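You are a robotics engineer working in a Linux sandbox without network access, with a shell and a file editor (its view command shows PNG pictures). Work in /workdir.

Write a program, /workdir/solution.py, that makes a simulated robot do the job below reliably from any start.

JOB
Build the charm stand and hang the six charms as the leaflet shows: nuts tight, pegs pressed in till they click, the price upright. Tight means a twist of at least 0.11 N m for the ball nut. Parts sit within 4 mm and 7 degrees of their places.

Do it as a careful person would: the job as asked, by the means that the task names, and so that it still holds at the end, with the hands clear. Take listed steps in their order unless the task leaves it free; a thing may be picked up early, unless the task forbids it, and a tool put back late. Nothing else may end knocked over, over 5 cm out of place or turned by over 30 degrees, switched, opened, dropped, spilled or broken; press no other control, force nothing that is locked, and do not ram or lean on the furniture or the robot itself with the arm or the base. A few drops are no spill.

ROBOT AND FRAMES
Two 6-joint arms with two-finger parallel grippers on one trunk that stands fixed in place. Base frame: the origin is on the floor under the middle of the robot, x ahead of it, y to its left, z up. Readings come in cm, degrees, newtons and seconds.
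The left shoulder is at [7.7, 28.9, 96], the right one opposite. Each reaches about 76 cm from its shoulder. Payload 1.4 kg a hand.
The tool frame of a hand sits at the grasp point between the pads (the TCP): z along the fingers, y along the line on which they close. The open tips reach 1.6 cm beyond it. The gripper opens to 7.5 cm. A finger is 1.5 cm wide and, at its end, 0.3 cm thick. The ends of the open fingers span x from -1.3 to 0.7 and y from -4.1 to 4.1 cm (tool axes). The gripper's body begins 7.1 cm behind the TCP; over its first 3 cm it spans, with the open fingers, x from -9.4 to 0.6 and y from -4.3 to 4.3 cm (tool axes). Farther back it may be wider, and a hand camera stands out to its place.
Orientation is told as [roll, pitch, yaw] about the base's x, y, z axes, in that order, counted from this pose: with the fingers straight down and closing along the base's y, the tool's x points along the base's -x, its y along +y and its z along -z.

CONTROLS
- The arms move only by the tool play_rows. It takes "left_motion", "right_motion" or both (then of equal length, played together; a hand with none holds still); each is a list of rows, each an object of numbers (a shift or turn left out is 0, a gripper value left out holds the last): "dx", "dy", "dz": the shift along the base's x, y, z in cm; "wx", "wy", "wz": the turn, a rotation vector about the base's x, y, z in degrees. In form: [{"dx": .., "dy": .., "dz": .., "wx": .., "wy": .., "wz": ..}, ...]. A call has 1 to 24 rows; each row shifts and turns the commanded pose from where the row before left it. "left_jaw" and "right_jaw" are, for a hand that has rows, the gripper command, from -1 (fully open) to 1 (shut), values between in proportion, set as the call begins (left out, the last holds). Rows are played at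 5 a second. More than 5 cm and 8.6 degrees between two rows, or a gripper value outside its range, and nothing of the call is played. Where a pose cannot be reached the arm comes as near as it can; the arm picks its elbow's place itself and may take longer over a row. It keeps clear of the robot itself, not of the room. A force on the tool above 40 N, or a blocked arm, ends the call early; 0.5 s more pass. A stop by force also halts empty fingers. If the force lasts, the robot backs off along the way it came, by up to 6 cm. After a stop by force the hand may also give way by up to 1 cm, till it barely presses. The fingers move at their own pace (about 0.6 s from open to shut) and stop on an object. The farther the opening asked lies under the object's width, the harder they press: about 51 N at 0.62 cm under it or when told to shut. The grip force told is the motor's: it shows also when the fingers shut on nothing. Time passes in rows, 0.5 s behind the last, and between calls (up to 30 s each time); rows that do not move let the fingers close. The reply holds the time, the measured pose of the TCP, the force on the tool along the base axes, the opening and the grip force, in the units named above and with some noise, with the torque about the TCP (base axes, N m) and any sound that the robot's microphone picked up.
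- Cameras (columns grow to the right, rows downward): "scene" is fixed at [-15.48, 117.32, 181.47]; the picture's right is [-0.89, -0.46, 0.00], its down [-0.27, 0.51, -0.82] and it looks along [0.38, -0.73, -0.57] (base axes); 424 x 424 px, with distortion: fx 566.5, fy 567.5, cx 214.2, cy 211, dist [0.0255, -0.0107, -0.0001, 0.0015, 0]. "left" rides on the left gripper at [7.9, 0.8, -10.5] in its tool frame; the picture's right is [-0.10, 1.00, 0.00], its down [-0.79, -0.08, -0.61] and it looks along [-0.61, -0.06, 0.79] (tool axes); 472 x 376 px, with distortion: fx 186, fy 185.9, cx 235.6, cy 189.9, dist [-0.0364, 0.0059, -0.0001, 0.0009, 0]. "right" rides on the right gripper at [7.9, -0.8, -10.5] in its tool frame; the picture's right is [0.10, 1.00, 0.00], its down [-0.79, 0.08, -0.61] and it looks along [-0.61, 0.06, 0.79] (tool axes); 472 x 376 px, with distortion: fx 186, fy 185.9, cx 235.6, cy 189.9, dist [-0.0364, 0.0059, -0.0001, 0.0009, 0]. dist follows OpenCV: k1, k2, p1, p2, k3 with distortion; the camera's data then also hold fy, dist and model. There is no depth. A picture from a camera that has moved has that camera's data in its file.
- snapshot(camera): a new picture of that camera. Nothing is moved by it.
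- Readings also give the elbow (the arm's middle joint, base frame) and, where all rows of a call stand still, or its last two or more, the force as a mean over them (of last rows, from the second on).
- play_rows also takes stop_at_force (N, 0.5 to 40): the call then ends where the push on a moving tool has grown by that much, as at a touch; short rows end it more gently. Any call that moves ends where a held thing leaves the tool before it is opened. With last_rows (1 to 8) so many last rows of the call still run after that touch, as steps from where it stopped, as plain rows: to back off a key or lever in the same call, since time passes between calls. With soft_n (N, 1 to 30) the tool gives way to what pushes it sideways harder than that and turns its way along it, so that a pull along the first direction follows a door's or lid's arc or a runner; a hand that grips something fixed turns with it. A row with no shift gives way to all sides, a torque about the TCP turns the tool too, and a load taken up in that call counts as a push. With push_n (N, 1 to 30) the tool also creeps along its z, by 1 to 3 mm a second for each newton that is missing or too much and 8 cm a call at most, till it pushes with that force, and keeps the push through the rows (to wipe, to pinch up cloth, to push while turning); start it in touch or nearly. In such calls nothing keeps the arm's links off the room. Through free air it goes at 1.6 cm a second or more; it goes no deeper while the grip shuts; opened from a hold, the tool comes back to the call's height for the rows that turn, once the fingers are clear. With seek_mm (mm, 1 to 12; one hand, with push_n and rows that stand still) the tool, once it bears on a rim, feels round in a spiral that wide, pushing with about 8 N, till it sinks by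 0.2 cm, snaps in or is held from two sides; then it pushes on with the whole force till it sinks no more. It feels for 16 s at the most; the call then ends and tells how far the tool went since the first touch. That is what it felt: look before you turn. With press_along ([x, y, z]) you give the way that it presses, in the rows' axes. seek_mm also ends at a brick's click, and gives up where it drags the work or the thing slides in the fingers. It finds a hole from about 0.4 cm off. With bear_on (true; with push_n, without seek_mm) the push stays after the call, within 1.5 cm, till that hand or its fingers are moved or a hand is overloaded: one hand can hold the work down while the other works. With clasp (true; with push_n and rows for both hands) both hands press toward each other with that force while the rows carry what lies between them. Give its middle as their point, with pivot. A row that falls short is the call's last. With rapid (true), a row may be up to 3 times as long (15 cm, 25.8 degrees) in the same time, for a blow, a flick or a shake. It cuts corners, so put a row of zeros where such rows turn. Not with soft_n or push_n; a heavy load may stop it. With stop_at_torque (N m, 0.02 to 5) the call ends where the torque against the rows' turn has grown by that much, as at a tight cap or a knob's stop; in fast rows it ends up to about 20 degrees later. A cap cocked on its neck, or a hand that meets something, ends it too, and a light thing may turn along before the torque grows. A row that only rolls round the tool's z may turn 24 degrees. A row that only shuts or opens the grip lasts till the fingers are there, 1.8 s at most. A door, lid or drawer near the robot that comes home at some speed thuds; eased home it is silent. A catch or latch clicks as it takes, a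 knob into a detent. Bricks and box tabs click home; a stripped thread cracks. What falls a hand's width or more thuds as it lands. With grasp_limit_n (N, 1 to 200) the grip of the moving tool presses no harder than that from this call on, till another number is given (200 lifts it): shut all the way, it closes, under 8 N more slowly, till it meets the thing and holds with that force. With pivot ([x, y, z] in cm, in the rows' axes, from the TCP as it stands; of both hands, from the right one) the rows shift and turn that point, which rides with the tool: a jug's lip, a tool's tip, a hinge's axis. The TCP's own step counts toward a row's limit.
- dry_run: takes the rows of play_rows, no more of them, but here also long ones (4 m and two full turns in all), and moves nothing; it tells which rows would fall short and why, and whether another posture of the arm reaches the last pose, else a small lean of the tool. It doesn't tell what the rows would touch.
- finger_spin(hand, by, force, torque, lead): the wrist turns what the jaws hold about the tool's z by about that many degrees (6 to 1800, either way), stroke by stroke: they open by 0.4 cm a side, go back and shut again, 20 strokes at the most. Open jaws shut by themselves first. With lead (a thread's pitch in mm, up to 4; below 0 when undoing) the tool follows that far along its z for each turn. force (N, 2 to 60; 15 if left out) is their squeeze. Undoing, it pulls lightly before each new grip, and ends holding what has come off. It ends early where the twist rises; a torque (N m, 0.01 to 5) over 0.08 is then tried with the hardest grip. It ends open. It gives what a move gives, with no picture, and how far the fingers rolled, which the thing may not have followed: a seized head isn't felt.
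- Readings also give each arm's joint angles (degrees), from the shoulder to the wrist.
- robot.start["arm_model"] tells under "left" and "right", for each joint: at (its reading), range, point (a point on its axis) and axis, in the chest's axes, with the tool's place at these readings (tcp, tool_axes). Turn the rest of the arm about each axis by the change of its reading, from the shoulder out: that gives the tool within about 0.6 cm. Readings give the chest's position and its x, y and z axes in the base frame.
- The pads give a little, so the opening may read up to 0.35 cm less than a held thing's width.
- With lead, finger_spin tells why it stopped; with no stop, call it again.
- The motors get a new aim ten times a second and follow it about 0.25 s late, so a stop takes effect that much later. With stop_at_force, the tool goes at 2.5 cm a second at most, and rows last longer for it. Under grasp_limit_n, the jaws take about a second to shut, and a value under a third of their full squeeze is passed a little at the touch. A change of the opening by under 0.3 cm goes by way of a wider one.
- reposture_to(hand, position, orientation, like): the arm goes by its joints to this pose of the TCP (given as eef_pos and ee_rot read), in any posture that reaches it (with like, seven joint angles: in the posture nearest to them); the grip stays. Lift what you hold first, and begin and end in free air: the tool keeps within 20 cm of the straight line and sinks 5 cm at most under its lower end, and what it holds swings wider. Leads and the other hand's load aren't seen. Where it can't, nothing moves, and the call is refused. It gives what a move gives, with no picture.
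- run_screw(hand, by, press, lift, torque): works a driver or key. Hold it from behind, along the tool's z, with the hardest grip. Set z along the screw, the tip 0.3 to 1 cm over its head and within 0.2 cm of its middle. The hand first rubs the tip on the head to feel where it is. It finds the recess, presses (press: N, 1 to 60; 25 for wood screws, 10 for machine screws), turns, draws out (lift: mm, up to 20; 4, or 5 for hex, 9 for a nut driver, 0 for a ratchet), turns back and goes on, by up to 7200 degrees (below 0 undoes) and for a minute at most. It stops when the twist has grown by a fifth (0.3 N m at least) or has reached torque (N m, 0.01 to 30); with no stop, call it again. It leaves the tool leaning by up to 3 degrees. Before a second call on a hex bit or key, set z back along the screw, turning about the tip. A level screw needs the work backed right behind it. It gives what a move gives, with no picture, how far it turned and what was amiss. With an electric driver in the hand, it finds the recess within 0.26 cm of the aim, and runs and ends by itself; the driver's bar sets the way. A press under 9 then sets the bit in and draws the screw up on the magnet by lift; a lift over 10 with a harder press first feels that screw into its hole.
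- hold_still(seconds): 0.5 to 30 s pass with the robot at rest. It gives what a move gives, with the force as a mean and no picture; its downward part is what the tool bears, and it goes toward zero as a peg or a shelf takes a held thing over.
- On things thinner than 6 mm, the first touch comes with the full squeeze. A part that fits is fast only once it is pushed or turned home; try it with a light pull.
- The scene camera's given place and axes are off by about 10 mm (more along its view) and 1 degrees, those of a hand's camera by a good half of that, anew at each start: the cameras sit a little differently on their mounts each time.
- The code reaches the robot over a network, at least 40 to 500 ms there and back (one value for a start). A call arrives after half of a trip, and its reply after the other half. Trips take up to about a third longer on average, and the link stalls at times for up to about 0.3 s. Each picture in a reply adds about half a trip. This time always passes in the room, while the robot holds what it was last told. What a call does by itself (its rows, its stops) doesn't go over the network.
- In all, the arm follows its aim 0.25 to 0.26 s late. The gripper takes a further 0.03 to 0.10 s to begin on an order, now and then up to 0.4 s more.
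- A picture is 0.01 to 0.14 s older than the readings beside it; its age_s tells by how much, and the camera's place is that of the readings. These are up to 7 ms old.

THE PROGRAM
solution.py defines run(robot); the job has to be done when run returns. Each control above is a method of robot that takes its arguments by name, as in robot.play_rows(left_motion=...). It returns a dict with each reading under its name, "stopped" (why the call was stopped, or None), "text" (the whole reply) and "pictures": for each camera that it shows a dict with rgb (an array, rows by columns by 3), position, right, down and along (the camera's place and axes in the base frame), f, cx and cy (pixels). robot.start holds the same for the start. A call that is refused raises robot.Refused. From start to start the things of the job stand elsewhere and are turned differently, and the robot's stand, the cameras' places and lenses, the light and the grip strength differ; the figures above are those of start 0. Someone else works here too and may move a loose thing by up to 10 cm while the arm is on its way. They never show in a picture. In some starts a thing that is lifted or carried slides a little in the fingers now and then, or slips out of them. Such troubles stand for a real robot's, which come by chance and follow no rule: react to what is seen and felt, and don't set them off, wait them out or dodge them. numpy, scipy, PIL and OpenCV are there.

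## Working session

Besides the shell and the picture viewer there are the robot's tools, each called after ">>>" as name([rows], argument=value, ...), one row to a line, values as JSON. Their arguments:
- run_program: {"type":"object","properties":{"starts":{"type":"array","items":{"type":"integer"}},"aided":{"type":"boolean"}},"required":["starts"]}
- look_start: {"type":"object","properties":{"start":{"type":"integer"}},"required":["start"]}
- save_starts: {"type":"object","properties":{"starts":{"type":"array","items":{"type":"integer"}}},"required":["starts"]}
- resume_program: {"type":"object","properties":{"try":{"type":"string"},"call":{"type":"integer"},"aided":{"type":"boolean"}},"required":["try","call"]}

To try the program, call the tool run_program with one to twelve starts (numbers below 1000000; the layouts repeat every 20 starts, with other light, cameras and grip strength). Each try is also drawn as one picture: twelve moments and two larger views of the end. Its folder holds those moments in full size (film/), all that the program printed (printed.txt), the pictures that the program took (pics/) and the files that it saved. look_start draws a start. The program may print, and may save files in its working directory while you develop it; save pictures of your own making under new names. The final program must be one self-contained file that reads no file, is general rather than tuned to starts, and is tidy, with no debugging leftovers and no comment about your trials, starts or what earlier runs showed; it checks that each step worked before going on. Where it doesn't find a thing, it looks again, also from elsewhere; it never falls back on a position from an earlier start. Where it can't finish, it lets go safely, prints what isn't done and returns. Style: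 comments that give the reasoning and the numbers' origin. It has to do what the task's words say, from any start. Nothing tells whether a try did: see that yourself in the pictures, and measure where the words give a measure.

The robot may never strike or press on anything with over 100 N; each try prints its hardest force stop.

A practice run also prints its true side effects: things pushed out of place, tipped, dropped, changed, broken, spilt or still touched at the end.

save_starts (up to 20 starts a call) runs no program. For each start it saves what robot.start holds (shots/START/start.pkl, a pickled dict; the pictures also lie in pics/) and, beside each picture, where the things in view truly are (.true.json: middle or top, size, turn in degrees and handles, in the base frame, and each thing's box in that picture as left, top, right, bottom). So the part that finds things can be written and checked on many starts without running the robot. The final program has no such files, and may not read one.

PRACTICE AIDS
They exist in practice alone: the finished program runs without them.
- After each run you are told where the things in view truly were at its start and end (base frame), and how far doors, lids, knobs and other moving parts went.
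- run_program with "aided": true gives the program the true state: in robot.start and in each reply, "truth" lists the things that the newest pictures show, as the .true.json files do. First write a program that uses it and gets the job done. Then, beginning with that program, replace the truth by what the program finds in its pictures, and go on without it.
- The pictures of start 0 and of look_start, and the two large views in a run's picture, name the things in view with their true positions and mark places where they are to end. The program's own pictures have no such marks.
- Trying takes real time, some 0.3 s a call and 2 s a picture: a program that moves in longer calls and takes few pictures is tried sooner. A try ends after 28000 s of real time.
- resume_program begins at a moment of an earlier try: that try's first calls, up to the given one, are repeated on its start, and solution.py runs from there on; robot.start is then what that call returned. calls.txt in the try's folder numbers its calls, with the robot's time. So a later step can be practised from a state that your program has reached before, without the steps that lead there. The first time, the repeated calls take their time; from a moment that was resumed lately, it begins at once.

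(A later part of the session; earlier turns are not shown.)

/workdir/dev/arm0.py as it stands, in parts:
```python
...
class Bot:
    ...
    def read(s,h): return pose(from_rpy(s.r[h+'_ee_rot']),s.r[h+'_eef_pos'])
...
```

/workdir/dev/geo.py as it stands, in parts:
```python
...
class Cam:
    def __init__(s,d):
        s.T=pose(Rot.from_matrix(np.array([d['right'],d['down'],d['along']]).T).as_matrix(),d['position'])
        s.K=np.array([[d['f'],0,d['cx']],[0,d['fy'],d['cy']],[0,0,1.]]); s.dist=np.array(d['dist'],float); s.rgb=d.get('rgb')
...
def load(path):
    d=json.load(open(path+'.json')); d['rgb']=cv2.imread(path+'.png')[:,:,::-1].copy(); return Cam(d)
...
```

View /workdir/v/a.png

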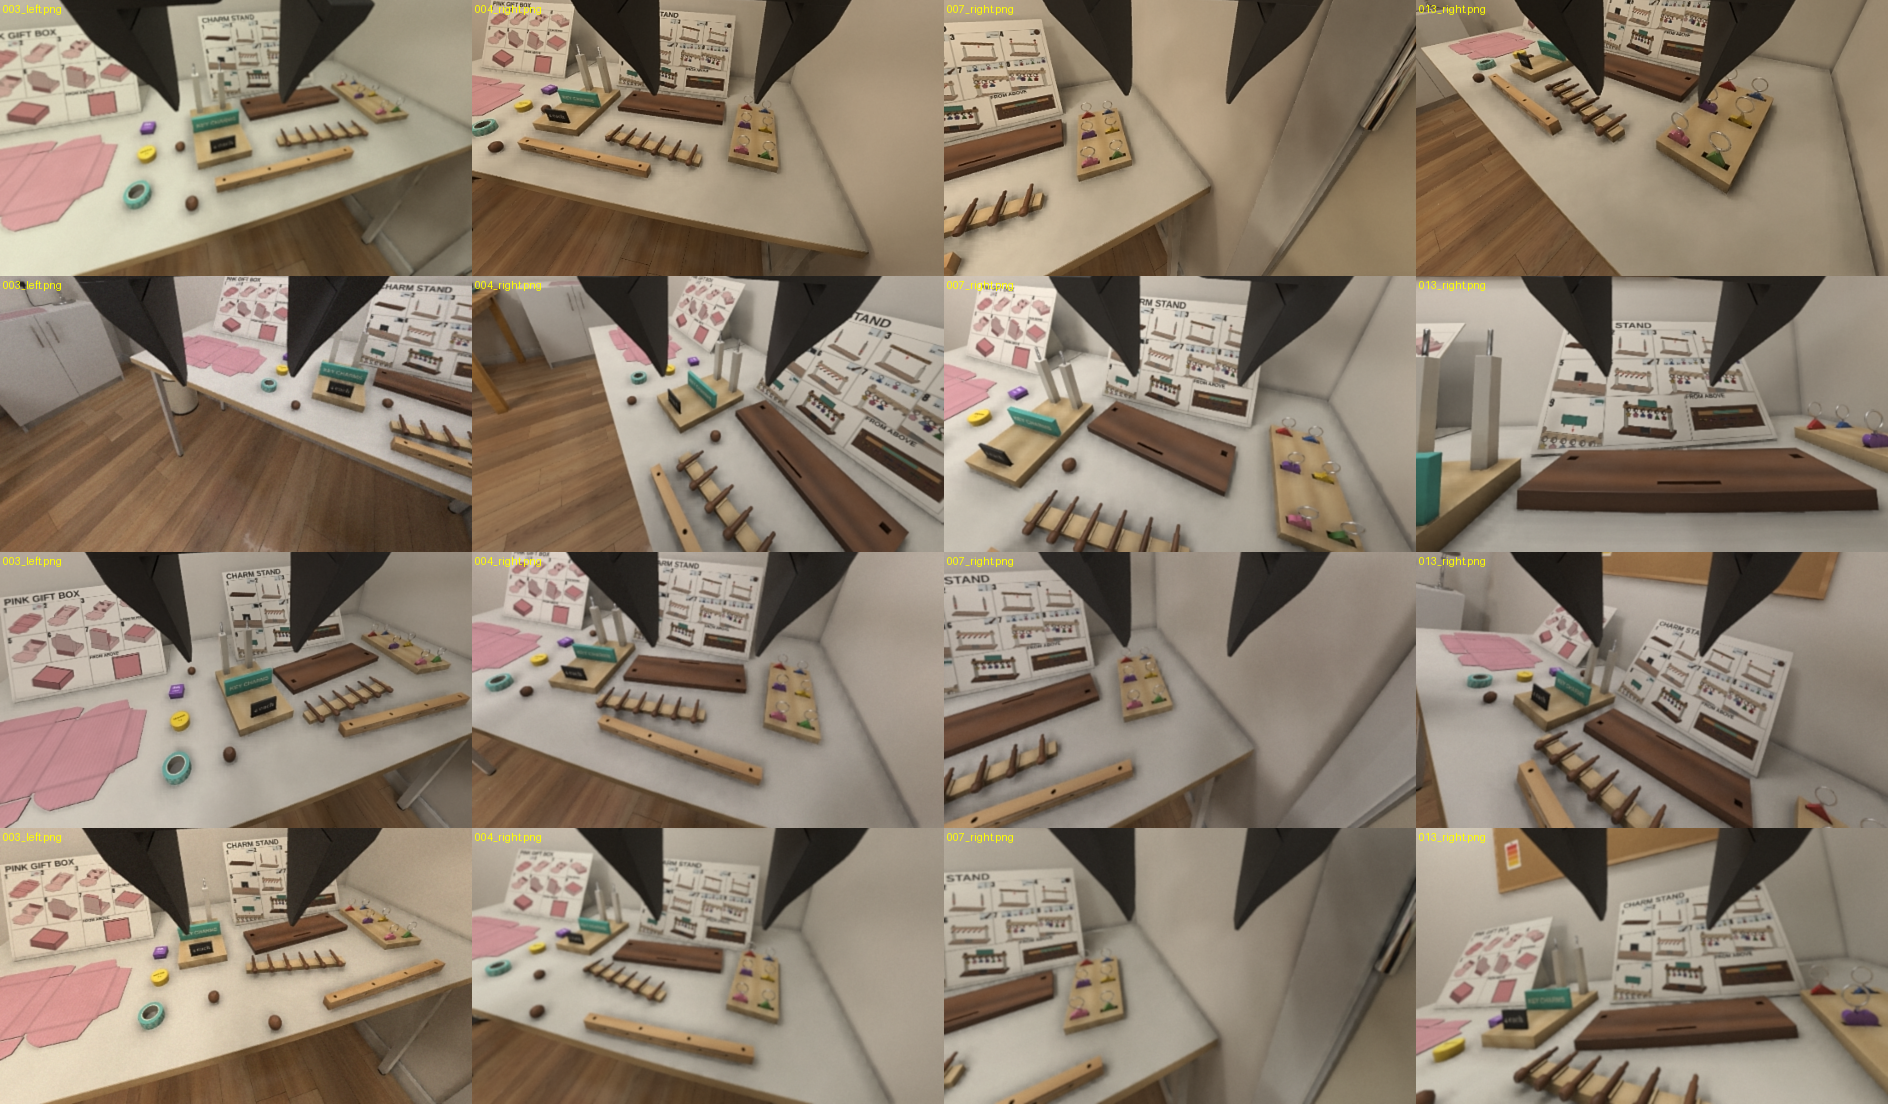

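```bash
cd /workdir; mkdir -p src; cat > src/10_geometry.py <<'E'
import itertools
import math

import cv2
import numpy as np
from scipy.spatial import ConvexHull
from scipy.spatial.transform import Rotation

cv2.setNumThreads(1)

# ---------------------------------------------------------------- geometry
# Lengths are cm and angles degrees. A pose is a 4 x 4 matrix.

X, Y, Z = np.eye(3)
DOWN = np.diag([-1.0, 1.0, -1.0])  # the tool's axes at roll = pitch = yaw = 0
HANDS = ("left", "right")
SIDE = {"left": 1, "right": -1}
OTHER = {"left": "right", "right": "left"}
TABLE = 74.0  # height of the table top, triangulated with the hand cameras


def norm(v):
    return float(np.linalg.norm(v))


def unit(v):
    v = np.asarray(v, float)
    return v / np.maximum(np.linalg.norm(v, axis=-1, keepdims=True), 1e-12)


def rot(v):
    """The turn that a rotation vector stands for."""
    return cv2.Rodrigues(np.radians(np.asarray(v, float)))[0]


def rotvec(R):
    return Rotation.from_matrix(R[:3, :3]).as_rotvec(degrees=True)


def pose(p=(0, 0, 0), R=None):
    T = np.eye(4)
    T[:3, 3] = p
    if R is not None:
        T[:3, :3] = R
    return T


def inv(T):
    return pose(-T[:3, :3].T @ T[:3, 3], T[:3, :3].T)


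def apply(T, P):
    return np.asarray(P, float) @ T[:3, :3].T + T[:3, 3]


def shifted(T, d):
    return pose(T[:3, 3] + d, T[:3, :3])


def turned(T, w, about):
    """T turned by the rotation vector w round a point."""
    R = rot(w)
    return pose(R @ (T[:3, 3] - about) + about, R @ T[:3, :3])


def between(A, B, s):
    """The pose at the share s of the straight way from A to B."""
    w = rotvec(B[:3, :3] @ A[:3, :3].T)
    return pose(A[:3, 3] + s * (B[:3, 3] - A[:3, 3]), rot(s * w) @ A[:3, :3])


def gap(A, B):
    """Distance and angle between two poses."""
    return norm(A[:3, 3] - B[:3, 3]), norm(rotvec(A[:3, :3] @ B[:3, :3].T))


def heading(T):
    return math.degrees(math.atan2(T[1, 0] - T[0, 1], T[0, 0] + T[1, 1]))


def wrap(angle, period=360.0):
    return (angle + period / 2) % period - period / 2


def flat(x, y, yaw, z=TABLE):
    return pose([x, y, z], rot([0, 0, yaw]))


def tool(p, yaw=0.0, lean=0.0, roll=0.0):
    """A tool pose whose fingers lean from straight down towards the heading yaw."""
    return pose(p, rot([0, 0, yaw]) @ rot([0, -lean, 0]) @ DOWN @ rot([0, 0, roll]))


# ---------------------------------------------------------------- kinematics
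# Link lengths and ranges are those of robot.start["arm_model"]. Its third joint
# is a dummy and is left out, so a posture has six angles.

UPPER, FORE, BEND = 26.4, 25.224, 13.76  # the elbow is straight at a reading of BEND
WRIST, HAND, CRANK = 7.4, 16.63, 4.4     # the TCP lies CRANK beside the roll axis
JOINT_MIN = np.array([-148.0, -88, 2, -88, 2, -118])
JOINT_MAX = np.array([173.0, 118, 175, 88, 178, 118])


def arm_base(hand):
    return np.array([6.0, 30.0 * SIDE[hand], 96.0])


def posture(hand, T):
    """Joint angles for a tool pose, and the span from shoulder to wrist."""
    s = SIDE[hand]
    x, z = T[:3, 0], T[:3, 2]
    w = T[:3, 3] - HAND * z - CRANK * x - arm_base(hand)
    az = math.atan2(w[1], w[0])
    ca, sa = math.cos(az), math.sin(az)
    lean = math.atan2(z[0] * ca + z[1] * sa, -z[2])
    side = math.asin(max(-1.0, min(1.0, z[1] * ca - z[0] * sa)))
    r = math.hypot(w[0], w[1]) - 2.0 - WRIST * math.sin(lean)
    h = w[2] + WRIST * math.cos(lean)
    span = math.hypot(r, h)
    elbow = math.acos(max(-1.0, min(1.0, (span ** 2 - UPPER ** 2 - FORE ** 2) / (2 * UPPER * FORE))))
    shoulder = math.atan2(r, h) - math.atan2(FORE * math.sin(elbow), UPPER + FORE * math.cos(elbow))
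    axis5 = (math.cos(lean) * ca, math.cos(lean) * sa, math.sin(lean))
    roll = math.atan2(T[:3, 1] @ axis5, -(x @ axis5))
    az, shoulder, elbow, lean, side, roll = map(math.degrees, (az, shoulder, elbow, lean, side, roll))
    elbow += BEND
    return np.array([-s * az, shoulder, elbow, 180 - lean - shoulder - elbow, 90 + s * side, -s * roll]), span


def chain(hand, q):
    """The tool's pose at a posture, and a point and the direction of each joint's axis."""
    s = SIDE[hand]
    lean = 180 - q[1] - q[2] - q[3]
    a, b = math.radians(q[1]), math.radians(q[1] + q[2] - BEND)
    swing = rot([0, 0, -s * q[0]])
    out, across = swing[:, 0], swing[:, 1]
    leaned = swing @ rot([0, -lean, 0])
    R = leaned @ rot([s * (q[4] - 90), 0, 0]) @ DOWN @ rot([0, 0, -s * q[5]])
    shoulder = arm_base(hand) + 2.0 * out
    elbow = shoulder + UPPER * (math.sin(a) * out + math.cos(a) * Z)
    wrist = elbow + FORE * (math.sin(b) * out + math.cos(b) * Z)
    cross = wrist - WRIST * leaned[:, 2]
    T = pose(cross + HAND * R[:, 2] + CRANK * R[:, 0], R)
    points = np.array([arm_base(hand), shoulder, elbow, wrist, cross, cross])
    return T, points, np.array([-s * Z, across, across, across, s * leaned[:, 0], -s * R[:, 2]])


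def jacobian(hand, q):
    """Shift (cm) and turn (degrees) of the tool, in base axes, per degree of each joint."""
    T, points, axes = chain(hand, q)
    return np.vstack([np.radians(np.cross(axes, T[:3, 3] - points)).T, axes.T])
E
cat > src/20_shapes.py <<'E'


# ---------------------------------------------------------------- shapes

OUTLINE, CREASE, HOLE = 0, 1, 2  # kinds of edge


class Shape:
    """A part as its edges, for the pictures, and as convex solids, for hiding and collisions."""

    def __init__(self):
        self.sharp = np.zeros((0, 16))  # point, tangent, two face normals, length, material, hole?, weight
        self.lathes = []
        self.solids = []

    def _line(self, P, D, n1, n2, length, material, hole=False, weight=1.0):
        columns = [np.broadcast_to(v, P.shape) for v in (P, D, n1, n2)]
        extra = np.broadcast_to([length, material, hole, weight], (len(P), 4))
        self.sharp = np.vstack([self.sharp, np.hstack(columns + [extra])])

    def _straight(self, a, b, n1, n2, material, hole=False, weight=1.0):
        n = int(np.clip(norm(b - a) / 0.12, 2, 70))
        s = (np.arange(n)[:, None] + 1.0) / (n + 1)
        self._line(a + s * (b - a), unit(b - a), n1, n2, norm(b - a) / n, material, hole, weight)

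    def solid(self, corners):
        corners = np.asarray(corners, float)
        planes = np.unique(ConvexHull(corners).equations.round(5), axis=0)
        middle = (corners.min(0) + corners.max(0)) / 2
        self.solids.append((planes, middle, np.linalg.norm(corners - middle, axis=1).max()))
        return self

    def prism(self, outline, x0, x1, material, solid=True):
        """An outline of (y, z) points, anticlockwise, drawn out along x."""
        pts = np.array([[0.0, y, z] for y, z in outline])
        normals = unit(np.cross(np.roll(pts, -1, 0) - pts, X))
        for a, b, n, before in zip(pts, np.roll(pts, -1, 0), normals, np.roll(normals, 1, 0)):
            self._straight(a + x0 * X, b + x0 * X, n, -X, material)
            self._straight(a + x1 * X, b + x1 * X, n, X, material)
            if np.cross(before, n)[0] > 0:
                self._straight(a + x0 * X, a + x1 * X, before, n, material, weight=float(before @ n < 0.7))
        return self.solid(np.vstack([pts + x0 * X, pts + x1 * X])) if solid else self

    def box(self, lo, hi, material):
        corners = [(lo[1], lo[2]), (hi[1], lo[2]), (hi[1], hi[2]), (lo[1], hi[2])]
        return self.prism(corners, lo[0], hi[0], material)

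    def slot(self, middle, dx, dy, material):
        """A rectangular opening in a top face."""
        m, a, b = np.asarray(middle, float), X * dx / 2, Y * dy / 2
        for out, along in ((a, b), (-a, b), (b, a), (-b, a)):
            self._straight(m + out - along, m + out + along, Z, unit(out), material, True)
        return self

    def bore(self, middle, normal, radius, material):
        """A round opening in a face."""
        out, along = circle(normal, 20)
        self._line(middle + radius * out, along, normal, out, math.pi * radius / 10, material, True)
        return self

    def lathe(self, origin, axis, profile, material, weight=1.0):
        """A convex turned piece; the profile is (height, radius) points along the axis."""
        origin, profile = np.asarray(origin, float), np.asarray(profile, float)
        out, along = circle(axis, 28)
        steps = np.diff(profile, axis=0)
        slopes = np.vstack([[-1, 0], unit(steps[:, ::-1] * [-1, 1]), [1, 0]])
        for (h, r), a, b in zip(profile, slopes, slopes[1:]):
            self._line(origin + h * axis + r * out, along, a[0] * axis + a[1] * out, b[0] * axis + b[1] * out,
                       math.pi * r / 14, material, weight=weight * (a @ b < 0.5))
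        rows = []
        for start, step, slope in zip(profile, steps, slopes[1:]):
            n = max(1, round(norm(step) / 0.12))
            rows += [[*(start + step * (i + 0.5) / n), *slope, norm(step) / n] for i in range(n)]
        self.lathes.append((origin, axis, np.array(rows), material, weight))
        return self.solid(np.vstack([origin + h * axis + r * circle(axis, 8)[0] for h, r in profile]))

    def edges(self, eye):
        """Rows of point, tangent, outward direction, length, material and kind, as seen from eye."""
        S = self.sharp
        view = unit(eye - S[:, :3])
        a, b = (S[:, 6:9] * view).sum(1), (S[:, 9:12] * view).sum(1)
        hole = S[:, 14] > 0
        outline = ~hole & (a * b < 0)
        crease = ~hole & (np.minimum(a, b) > 0.12) & (S[:, 15] > 0)
        keep = outline | crease | (hole & (a > 0.15))
        out = np.where(hole[:, None], S[:, 9:12], np.where((a < b)[:, None], S[:, 6:9], S[:, 9:12]))
        out = np.where(outline[:, None], S[:, 6:9] * np.abs(b)[:, None] + S[:, 9:12] * np.abs(a)[:, None], out)
        kind = np.where(hole, HOLE, np.where(outline, OUTLINE, CREASE))
        found = [np.column_stack([S[:, :6], out, S[:, 12:14], kind])[keep]]
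        for origin, axis, rows, material, _ in self.lathes:
            height = (eye - origin) @ axis
            u = eye - origin - height * axis
            h, r, nh, nr, length = rows.T
            cos = (nr * r - nh * (height - h)) / np.maximum(nr * norm(u), 1e-9)
            seen = np.abs(cos) < 0.98
            u = unit(u)
            v = np.cross(axis, u)
            h, r, nh, nr, length, cos = (c[seen, None] for c in (h, r, nh, nr, length, cos))
            for sign in (1, -1):
                radial = cos * u + sign * np.sqrt(1 - cos ** 2) * v
                found.append(np.hstack([origin + h * axis + r * radial, nr * axis - nh * radial,
                                        nh * axis + nr * radial, length, 0 * h + material, 0 * h + OUTLINE]))
        return np.vstack(found)


def circle(axis, n):
    """n directions round an axis, and the tangents there."""
    u = unit(np.cross(axis, Y if abs(axis[1]) < 0.9 else X))
    v = np.cross(axis, u)
    t = np.arange(n)[:, None] * 2 * math.pi / n
    return np.cos(t) * u + np.sin(t) * v, np.cos(t) * v - np.sin(t) * u


def blocked(eye, P, planes, grow=0.0, short=0.15):
    """Which of the sight lines from eye to the points P pass through a convex solid."""
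    way = P - eye
    slope = way @ planes[:, :3].T
    depth = planes[:, :3] @ eye + planes[:, 3] - grow
    t = -depth / np.where(np.abs(slope) < 1e-9, 1e-9, slope)
    enter = np.where(slope <= -1e-9, t, 0.0).max(1)
    leave = np.where(slope > -1e-9, t, np.inf).min(1)
    return np.maximum(enter, 0) < np.minimum(leave, 1 - short / np.linalg.norm(way, axis=1))
E
cat > dev/meas.py <<'E'
"""Dev: bundle fit of dimensions and cameras against the truth."""
import sys,os,pickle,json,glob
for f in ('10_geometry','20_shapes'): exec(open(f'/workdir/src/{f}.py').read())
np.set_printoptions(precision=2,suppress=True,linewidth=170)
WAL,OAK,BIR,WHI,TEA,BLK,STL=range(7)
D0=dict(hx=2.7,hy=14.2,hs=1.3,sx=-3.2,sw=.55,sl=6.2,ry=14.2,rr=.33,dy=4.5,dr=.3,pp=4.4,pr=.3,pz=1.2,
 kh=2.2,kx0=-3.,kx1=19.5,kw=14.5,pl=13.,pz0=2.2,hb=4.5,ch=2.,cl=23.,cw=11.,cx=0.,gh=1.2,gl=23.,gw=2.6,gx=0.,gp=4.06,
 p0=1.1,pin=.3,sh=.45,h0=3.3,h1=3.8,h2=4.5,h3=.45,pgz=1.85,st=.25)
def shapes(d):
    S={}
    s=S['plinth']=Shape().box((-5,-16.2,0),(5,16.2,1.8),WAL).slot((d['sx'],0,1.8),d['sw'],d['sl'],WAL)
    for g in(1,-1): s.slot((d['hx'],g*d['hy'],1.8),d['hs'],d['hs'],WAL)
    s=S['rail']=Shape().box((-.9,-16,0),(.9,16,2.4),OAK)
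    for g in(1,-1):
        s.bore(np.array([0,g*d['ry'],2.4]),Z,d['rr'],OAK).bore(np.array([0,g*d['dy'],2.4]),Z,d['dr'],OAK)
    for i in range(6): s.bore(np.array([-.9,(i-2.5)*d['pp'],d['pz']]),-X,d['pr'],OAK)
    # kit rack, origin under the price board
    s=S['kit']=Shape().box((d['kx0'],-d['kw']/2,0),(d['kx1'],d['kw']/2,d['kh']),BIR)
    s.box((-.25,-3,d['kh']),(.25,3,6.1),BLK).box((7.5,-6.2,d['kh']),(8.5,6.2,6.9),TEA)
    for y in(3.5,-3.5):
        s.box((15.6,y-.9,d['kh']),(17.4,y+.9,d['kh']+d['pl']),WHI).lathe((16.5,y,0),Z,[(d['kh']+d['pl'],d['st']),(18.15,d['st'])],STL)
    S['charms']=Shape().box((d['cx']-d['cl']/2,-d['cw']/2,0),(d['cx']+d['cl']/2,d['cw']/2,d['ch']),BIR)
    s=S['pegs']=Shape().box((d['gx']-d['gw']/2,-d['gl']/2,0),(d['gx']+d['gw']/2,d['gl']/2,d['gh']),BIR)
    for i in range(6):
        o=(3-d['p0'],(i-2.5)*d['gp'],d['pgz'])
        s.lathe(o,X,[(0,d['pin']),(d['p0']-.1,d['pin']),(d['p0'],d['pin']-.08)],WAL).lathe(o,X,[(-d['h0'],d['sh']),(0,d['sh'])],WAL)
        s.lathe(o,X,[(d['p0']-6,d['h3']),(-d['h2'],.7),(-d['h1'],.7),(-d['h0'],d['sh'])],WAL)
    S['nut0']=S['nut1']=Shape().lathe((0,0,0),Z,[(1.1+1.3*math.sin(a),1.3*math.cos(a)) for a in np.radians(np.linspace(-57.8,67.4,8))],WAL)
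    return S
def truth_poses(tr):
    G=lambda n:[t for t in tr if n in t['name']]
    F=lambda t:flat(*t['centre'][:2],t['yaw']+90)
    P=dict(plinth=F(G('plinth')[0]),rail=F(G('rail')[0]),nut0=F(G('nut')[0]),nut1=F(G('nut')[1]))
    p=np.array(G('price')[0]['centre']);q=np.mean([t['centre'] for t in G('post')],0)
    P['kit']=flat(p[0],p[1],math.degrees(math.atan2(q[1]-p[1],q[0]-p[0])))
    c=lambda n:np.array(G(n)[0]['centre']); m=np.mean([t['centre'] for t in tr if t['name'].endswith('charm')],0)
    d=c('house')+c('cloud')-c('flower')-c('tree'); P['charms']=flat(m[0],m[1],math.degrees(math.atan2(d[1],d[0])))
    P['pegs']=F(G('charm peg')[0])@pose([0,-10.15,0])
    return P
class Pic:
    def __init__(s,d,hand):
        s.T0=pose(d['position'],Rotation.from_matrix(np.array([d['right'],d['down'],d['along']]).T).as_matrix()); s.T=s.T0.copy()
        s.d=d; s.img=d['rgb'].astype(np.float32)/255; s.hand=hand
        g=cv2.GaussianBlur(s.img,(0,0),1.).max(2); m=(g<.3).astype(np.uint8); m[:165]=0
        m=cv2.morphologyEx(m,cv2.MORPH_OPEN,np.ones((3,3)))
        env=np.zeros_like(m); cv2.fillPoly(env,[np.int32([[180,150],[200,170],[205,280],[265,280],[270,170],[290,150],[420,260],[400,376],[70,376],[55,260]])],1)
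        s.mask=cv2.dilate(m*env,np.ones((7,7)))
    def proj(s,Q):
        d=s.d;x,y=Q[...,0]/np.maximum(Q[...,2],.1),Q[...,1]/np.maximum(Q[...,2],.1);r=np.minimum(x*x+y*y,4);k=d['dist'];f=1+k[0]*r+k[1]*r*r
        return np.stack([d['f']*(x*f+2*k[2]*x*y+k[3]*(r+2*x*x))+d['cx'],d['fy']*(y*f+k[2]*(r+2*y*y)+2*k[3]*x*y)+d['cy']],-1)
def visible(pic,S,P):
    out=[]
    for i,n in enumerate(P):
        E=S[n].edges(apply(inv(P[n]),pic.T[:3,3])); out.append(np.c_[apply(P[n],E[:,:3]),E[:,3:6]@P[n][:3,:3].T,E[:,6:9]@P[n][:3,:3].T,E[:,9:],np.full(len(E),i),np.arange(len(E))])
    E=np.vstack(out); Ti=inv(pic.T); Q=apply(Ti,E[:,:3]); uv=pic.proj(Q)
    t=(pic.proj(apply(Ti,E[:,:3]+.01*E[:,3:6]))-uv)*100; o=pic.proj(apply(Ti,E[:,:3]+.01*E[:,6:9]))-uv
    ln=np.linalg.norm(t,axis=1)*E[:,9]; n=unit(t[:,::-1]*[1,-1]); n*=np.sign((n*o).sum(1))[:,None]
    k=(Q[:,2]>2)&(uv>4).all(1)&(uv<[467,371]).all(1); k&=np.diff(np.floor(np.cumsum(np.minimum(ln,3))/3),prepend=0)>0
    k[k]=pic.mask[uv[k,1].astype(int),uv[k,0].astype(int)]==0
    for nm in P:
        e=apply(inv(P[nm]),pic.T[:3,3])
        for pl,_,_ in S[nm].solids:
            i=np.nonzero(k)[0]; k[i]=~blocked(e,apply(inv(P[nm]),E[i,:3]),pl,-.02)
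    return E[k],uv[k],n[k]
def samp(img,uv): return cv2.remap(img,uv[...,0].astype(np.float32),uv[...,1].astype(np.float32),cv2.INTER_LINEAR,borderMode=cv2.BORDER_REPLICATE)
def match(pic,E,uv,n,L,sig):
    t=np.arange(-L-2,L+3.); g=uv[:,None]+t[None,:,None]*n[:,None]; tt=n[:,None,::-1]*[1,-1]
    p=(samp(pic.img,g)+samp(pic.img,g+tt*.8)+samp(pic.img,g-tt*.8))/3
    G=p[:,2:]-p[:,:-2]; s=np.linalg.norm(G,axis=2); lum=G.sum(2)
    dark=((E[:,11]==HOLE)|((E[:,11]==OUTLINE)&np.isin(E[:,10],(WAL,BLK))))[:,None]; s=np.where(dark&(lum<0),0,s)
    a,b,c=s[:,:-2],s[:,1:-1],s[:,2:]; pk=(b>a)&(b>=c); pos=t[2:-2]+np.where(pk,(a-c)/np.minimum(2*(a-2*b+c),-1e-9),0)
    w=pk*b**2/(b**2+.07**2)*np.exp(-pos**2/2/sig**2); j=w.argmax(1); i=np.arange(len(j))
    return pos[i,j],w[i,j]
def coarse(pic,S,P):
    E,uv,n=visible(pic,S,P); k=(E[:,11]==OUTLINE)&np.isin(E[:,10],(WAL,OAK,BIR,TEA)); E,uv,n=E[k][::2],uv[k][::2],n[k][::2]
    if len(E)<20: return
    I=cv2.GaussianBlur(pic.img,(0,0),1); f=(I.max(2)-I.min(2))/(I.max(2)+.02)*(I.max(2)>.2)+.5*(I.max(2)<.3); f=np.clip(f,0,.5)
    best=-9; Q=apply(inv(pic.T),E[:,:3]); sh=np.stack(np.meshgrid(np.arange(-24,25,2.),np.arange(-24,25,2.)),-1).reshape(-1,1,2)
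    for rz in np.arange(-4,4.1,2):
      for rx in(-4,0,4):
        R=rot([rx,0,rz]); u=pic.proj(Q@R)
        sc=(samp(f,u+sh-2*n)-samp(f,u+sh+2*n)).mean(1); j=sc.argmax()
        if sc[j]>best: best=sc[j]; B=u+sh[j]
    for it in range(5):
        Q=apply(inv(pic.T),E[:,:3]); u=pic.proj(Q); J=np.stack([(pic.proj(Q@rot(w*.01))-u).ravel()*100 for w in np.eye(3)],1)
        pic.T=pic.T@pose(R=rot(np.linalg.lstsq(J,(B-u).ravel(),rcond=None)[0]))
def twist(d): return pose(d[:3],rot(d[3:]))
def camjac(pic,E,uv,n):
    Q=apply(inv(pic.T),E[:,:3]); return np.stack([((pic.proj(apply(inv(twist(w*.01)),Q))-uv)*n).sum(1)*100 for w in np.eye(6)],1)
def fitcam(pic,S,P,sigs=(6,4,3,2,1.5,1,1)):
    for sig in sigs:
        E,uv,n=visible(pic,S,P)
        if len(E)<30: return 0
        r,w=match(pic,E,uv,n,int(2.5*sig)+1,sig); J=camjac(pic,E,uv,n); W=w/sig**2/3
        e=np.r_[apply(inv(pic.T),pic.T0[:3,3]),rotvec(inv(pic.T)@pic.T0)]; Pi=np.diag(1/np.array([1,1,1,4,4,4.])**2)
        pic.T=pic.T@twist(np.linalg.solve(J.T@(J*W[:,None])+Pi,J.T@(W*r)+Pi@e))
    return w[E[:,11]==OUTLINE].mean()
def draw(pic,S,P,sc=2):
    im=cv2.resize(pic.d['rgb'][:,:,::-1],None,fx=sc,fy=sc,interpolation=cv2.INTER_CUBIC); E,uv,n=visible(pic,S,P)
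    for u,k in zip(uv,E[:,11]): cv2.circle(im,tuple(np.int32((u+.5)*sc*16-8)),10,[(0,255,0),(255,128,0),(0,255,255)][int(k)],-1,cv2.LINE_AA,4)
    return im[::-1,::-1]
E
cat > /tmp/a.py <<'E'
exec(open('/workdir/dev/meas.py').read())
S=shapes(D0); ims=[]
for st in (0,9):
  L=pickle.load(open(f'/workdir/runs/008_start{st}/log.pkl','rb'))
  for e in [e for e in L if 'snap' in e][0:16:4]:
    P=truth_poses(e['truth']); pic=Pic(e['pic'],e['snap']); coarse(pic,S,P); q=fitcam(pic,S,P); print(round(q,2),(inv(pic.T0)@pic.T)[:3,3],rotvec(inv(pic.T0)@pic.T)); ims.append(draw(pic,S,P)[260:])
cv2.imwrite('/workdir/v/a.png',np.vstack([np.hstack(ims[i:i+2]) for i in range(0,8,2)]))
E
time python3 /tmp/a.py
```

```text
0.64 [-0.59 -0.19  0.17] [ 0.47 -0.25 -0.51]
0.6 [-0.19 -0.84 -0.05] [-0.77 -1.59 -1.31]
0.63 [ 0.44 -0.45 -0.48] [ 1.1  -1.96  0.34]
0.6 [-0.45  0.18  0.16] [ 0.9  -0.01 -0.33]
0.69 [-0.06 -0.58 -1.68] [-1.31  0.76 -0.78]
0.48 [ 0.2  -0.78 -0.32] [-2.59  2.32 -3.16]
0.56 [0.53 0.13 0.01] [-2.64  2.4  -5.59]Traceback (most recent call last):
  File "/tmp/a.py", line 6, in <module>
    P=truth_poses(e['truth']); pic=Pic(e['pic'],e['snap']); coarse(pic,S,P); q=fitcam(pic,S,P); print(round(q,2),(inv(pic.T0)@pic.T)[:3,3],rotvec(inv(pic.T0)@pic.T)); ims.append(draw(pic,S,P)[260:])
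  File "<string>", line 33, in truth_poses
IndexError: list index out of range

real	0m3.253s
user	0m2.388s
sys	0m0.240s
```

View /workdir/v/a.png

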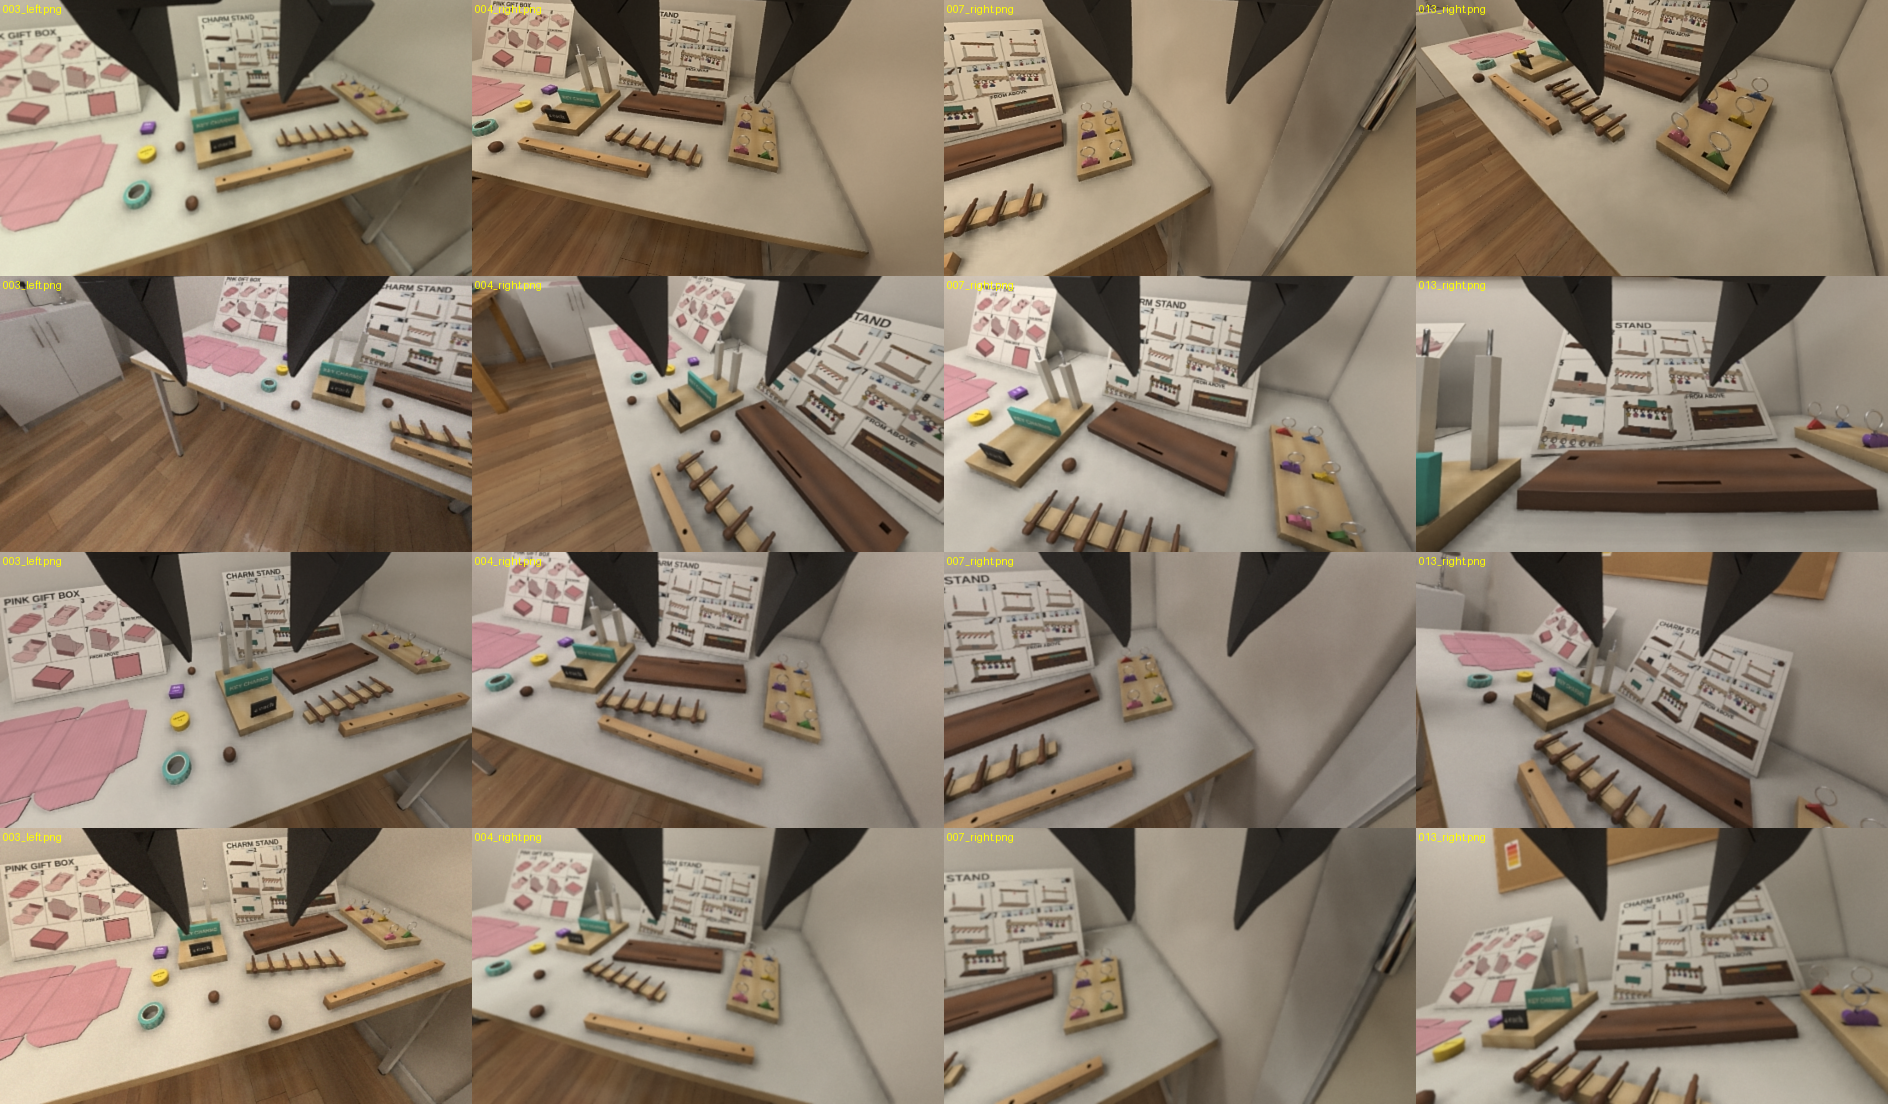

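```bash
cd /workdir; cat > dev/bundle.py <<'E'
exec(open('/workdir/dev/meas.py').read())
def tr(st): return json.load(open(f'/workdir/shots/{st}/pics/000_scene.true.json'))['things']
def loadpic(f):
    d=json.load(open(f[:-4]+'.json')); d['rgb']=cv2.imread(f)[:,:,::-1].copy(); return Pic(d,'left' if 'left' in f else 'right')
def bundle(sets,D,sigs,keys):
    for sig in sigs:
        S=shapes(D); Sp=[shapes({**D,k:D[k]+1e-4}) for k in keys]; nk=len(keys)
        H=np.eye(nk)/.5**2; g=np.zeros(nk); back=[]
        for pics,P,P0 in sets:
            names=list(P); no=3*len(names); n=nk+no+6*len(pics); A=np.zeros((n,n)); b=np.zeros(n)
            for i,nm in enumerate(names):
                w=1/np.array([.04,.04,.3] if nm!='pegs' else [.2,.1,1.5])**2
                if nm=='rail' and len(pics)<13: w/=100
                e=inv(P[nm])@P0[nm]; sl=slice(nk+3*i,nk+3*i+3); A[sl,sl]+=np.diag(w); b[sl]+=w*[e[0,3],e[1,3],heading(e)]
            for j,pic in enumerate(pics):
                sl=slice(nk+no+6*j,nk+no+6*j+6); w=1/np.array([1,1,1,4,4,4.])**2; A[sl,sl]+=np.diag(w); b[sl]+=w*np.r_[apply(inv(pic.T),pic.T0[:3,3]),rotvec(inv(pic.T)@pic.T0)]
                E,uv,nn=visible(pic,S,P)
                if len(E)<30: pic.q=0; continue
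                r,w=match(pic,E,uv,nn,int(2.5*sig)+1,sig); J=np.zeros((len(E),n)); J[:,sl]=camjac(pic,E,uv,nn); pic.q=w[E[:,11]==OUTLINE].mean()
                G=-J[:,sl][:,:3]@pic.T[:3,:3].T   # px per world cm
                for i,nm in enumerate(names):
                    m=E[:,12]==i
                    if not m.any(): continue
                    Gl=G[m]@P[nm][:3,:3]; pl=apply(inv(P[nm]),E[m,:3]); J[m,nk+3*i:nk+3*i+2]=Gl[:,:2]; J[m,nk+3*i+2]=np.radians(Gl[:,1]*pl[:,0]-Gl[:,0]*pl[:,1])
                    eye=apply(inv(P[nm]),pic.T[:3,3]); idx=E[m,13].astype(int); n0=len(S[nm].edges(eye))
                    for k in range(nk):
                        s2=Sp[k][nm]
                        if s2.sharp.shape==S[nm].sharp.shape and np.array_equal(s2.sharp,S[nm].sharp): continue
                        E2=s2.edges(eye)
                        if len(E2)==n0:
                            dp=(E2[idx,:3]-pl)*1e4
                            if np.abs(dp).max()<20: J[m,k]=(dp*Gl).sum(1)
                W=w/sig**2/3*np.where(E[:,11]==CREASE,.5,1); A+=J.T@(J*W[:,None]); b+=J.T@(W*r)
            Ai=np.linalg.inv(A[nk:,nk:]); B=A[:nk,nk:]; H+=A[:nk,:nk]-B@Ai@B.T; g+=b[:nk]-B@Ai@b[nk:]; back.append((Ai,B,b[nk:]))
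        x=np.linalg.solve(H,g)
        for k,v in zip(keys,x): D[k]+=v
        for (pics,P,P0),(Ai,B,b) in zip(sets,back):
            y=Ai@(b-B.T@x); no=3*len(P)
            for i,nm in enumerate(P): P[nm]=P[nm]@flat(*y[3*i:3*i+3],0)
            for j,pic in enumerate(pics): pic.T=pic.T@twist(y[no+6*j:no+6*j+6])
        print(sig,'q',np.mean([p.q for s in sets for p in s[0]]).round(3),flush=True)
    print({k:(round(float(D[k]),2)) for k in keys})
if __name__=='__main__':
    D=dict(D0); S=shapes(D); sets=[]
    for st in (0,4,9,12,2,15,11,5):
        L=[e for e in pickle.load(open(f'/workdir/runs/008_start{st}/log.pkl','rb')) if 'snap' in e]; P=truth_poses(tr(st)); pics=[]
        for e in L:
            pic=Pic(e['pic'],e['snap']); pic.r=e['r']; pic.st=st; coarse(pic,S,P); pic.q=fitcam(pic,S,P)
            if pic.q>.45: pics.append(pic)
        sets.append((pics,P,dict(P)))
    P=truth_poses(tr(14)); P['rail']=flat(31.4,-.4,-4); pics=[]
    for f in sorted(glob.glob('/workdir/runs/006_start14/pics/*t.png'))[2:]:
        pic=loadpic(f); pic.st=14; coarse(pic,S,P); pic.q=fitcam(pic,S,P); pics.append(pic)
    sets.append((pics,P,dict(P)))
    print([len(s[0]) for s in sets])
    bundle(sets[:3]+sets[-1:],D,(5,4,3,3,2,2,1.5,1.5),list(D))
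    pickle.dump((sets,D),open('/tmp/bundle.pkl','wb'))
    S=shapes(D); ims=[draw(sets[-1][0][i],S,sets[-1][1])[260:] for i in (0,3,4,7,9)]+[draw(sets[2][0][-3],S,sets[2][1])[260:]]
    cv2.imwrite('/workdir/v/a.png',np.vstack([np.hstack(ims[i:i+2]) for i in range(0,6,2)]))
E
time python3 dev/bundle.py
```

```text
[21, 21, 18, 19, 17, 21, 21, 21, 11]
5 q 0.827
4 q 0.838
3 q 0.832
3 q 0.841
2 q 0.82
2 q 0.824
1.5 q 0.805
1.5 q 0.808
{'hx': 2.18, 'hy': 14.2, 'hs': 1.24, 'sx': -3.43, 'sw': 0.59, 'sl': 6.12, 'ry': 14.19, 'rr': 0.32, 'dy': 4.6, 'dr': 0.32, 'pp': 4.6, 'pr': 0.3, 'pz': 1.31, 'kh': 2.41, 'kx0': -2.0, 'kx1': 18.48, 'kw': 12.8, 'pl': 12.49, 'pz0': 2.2, 'hb': 4.5, 'ch': 1.96, 'cl': 21.92, 'cw': 11.04, 'cx': -0.1, 'gh': 1.37, 'gl': 22.4, 'gw': 2.45, 'gx': -0.35, 'gp': 4.18, 'p0': 1.14, 'pin': 0.28, 'sh': 0.44, 'h0': 2.9, 'h1': 4.05, 'h2': 4.48, 'h3': 0.47, 'pgz': 1.87, 'st': 0.27}
real	1m23.588s
user	1m48.712s
sys	0m3.176s
```

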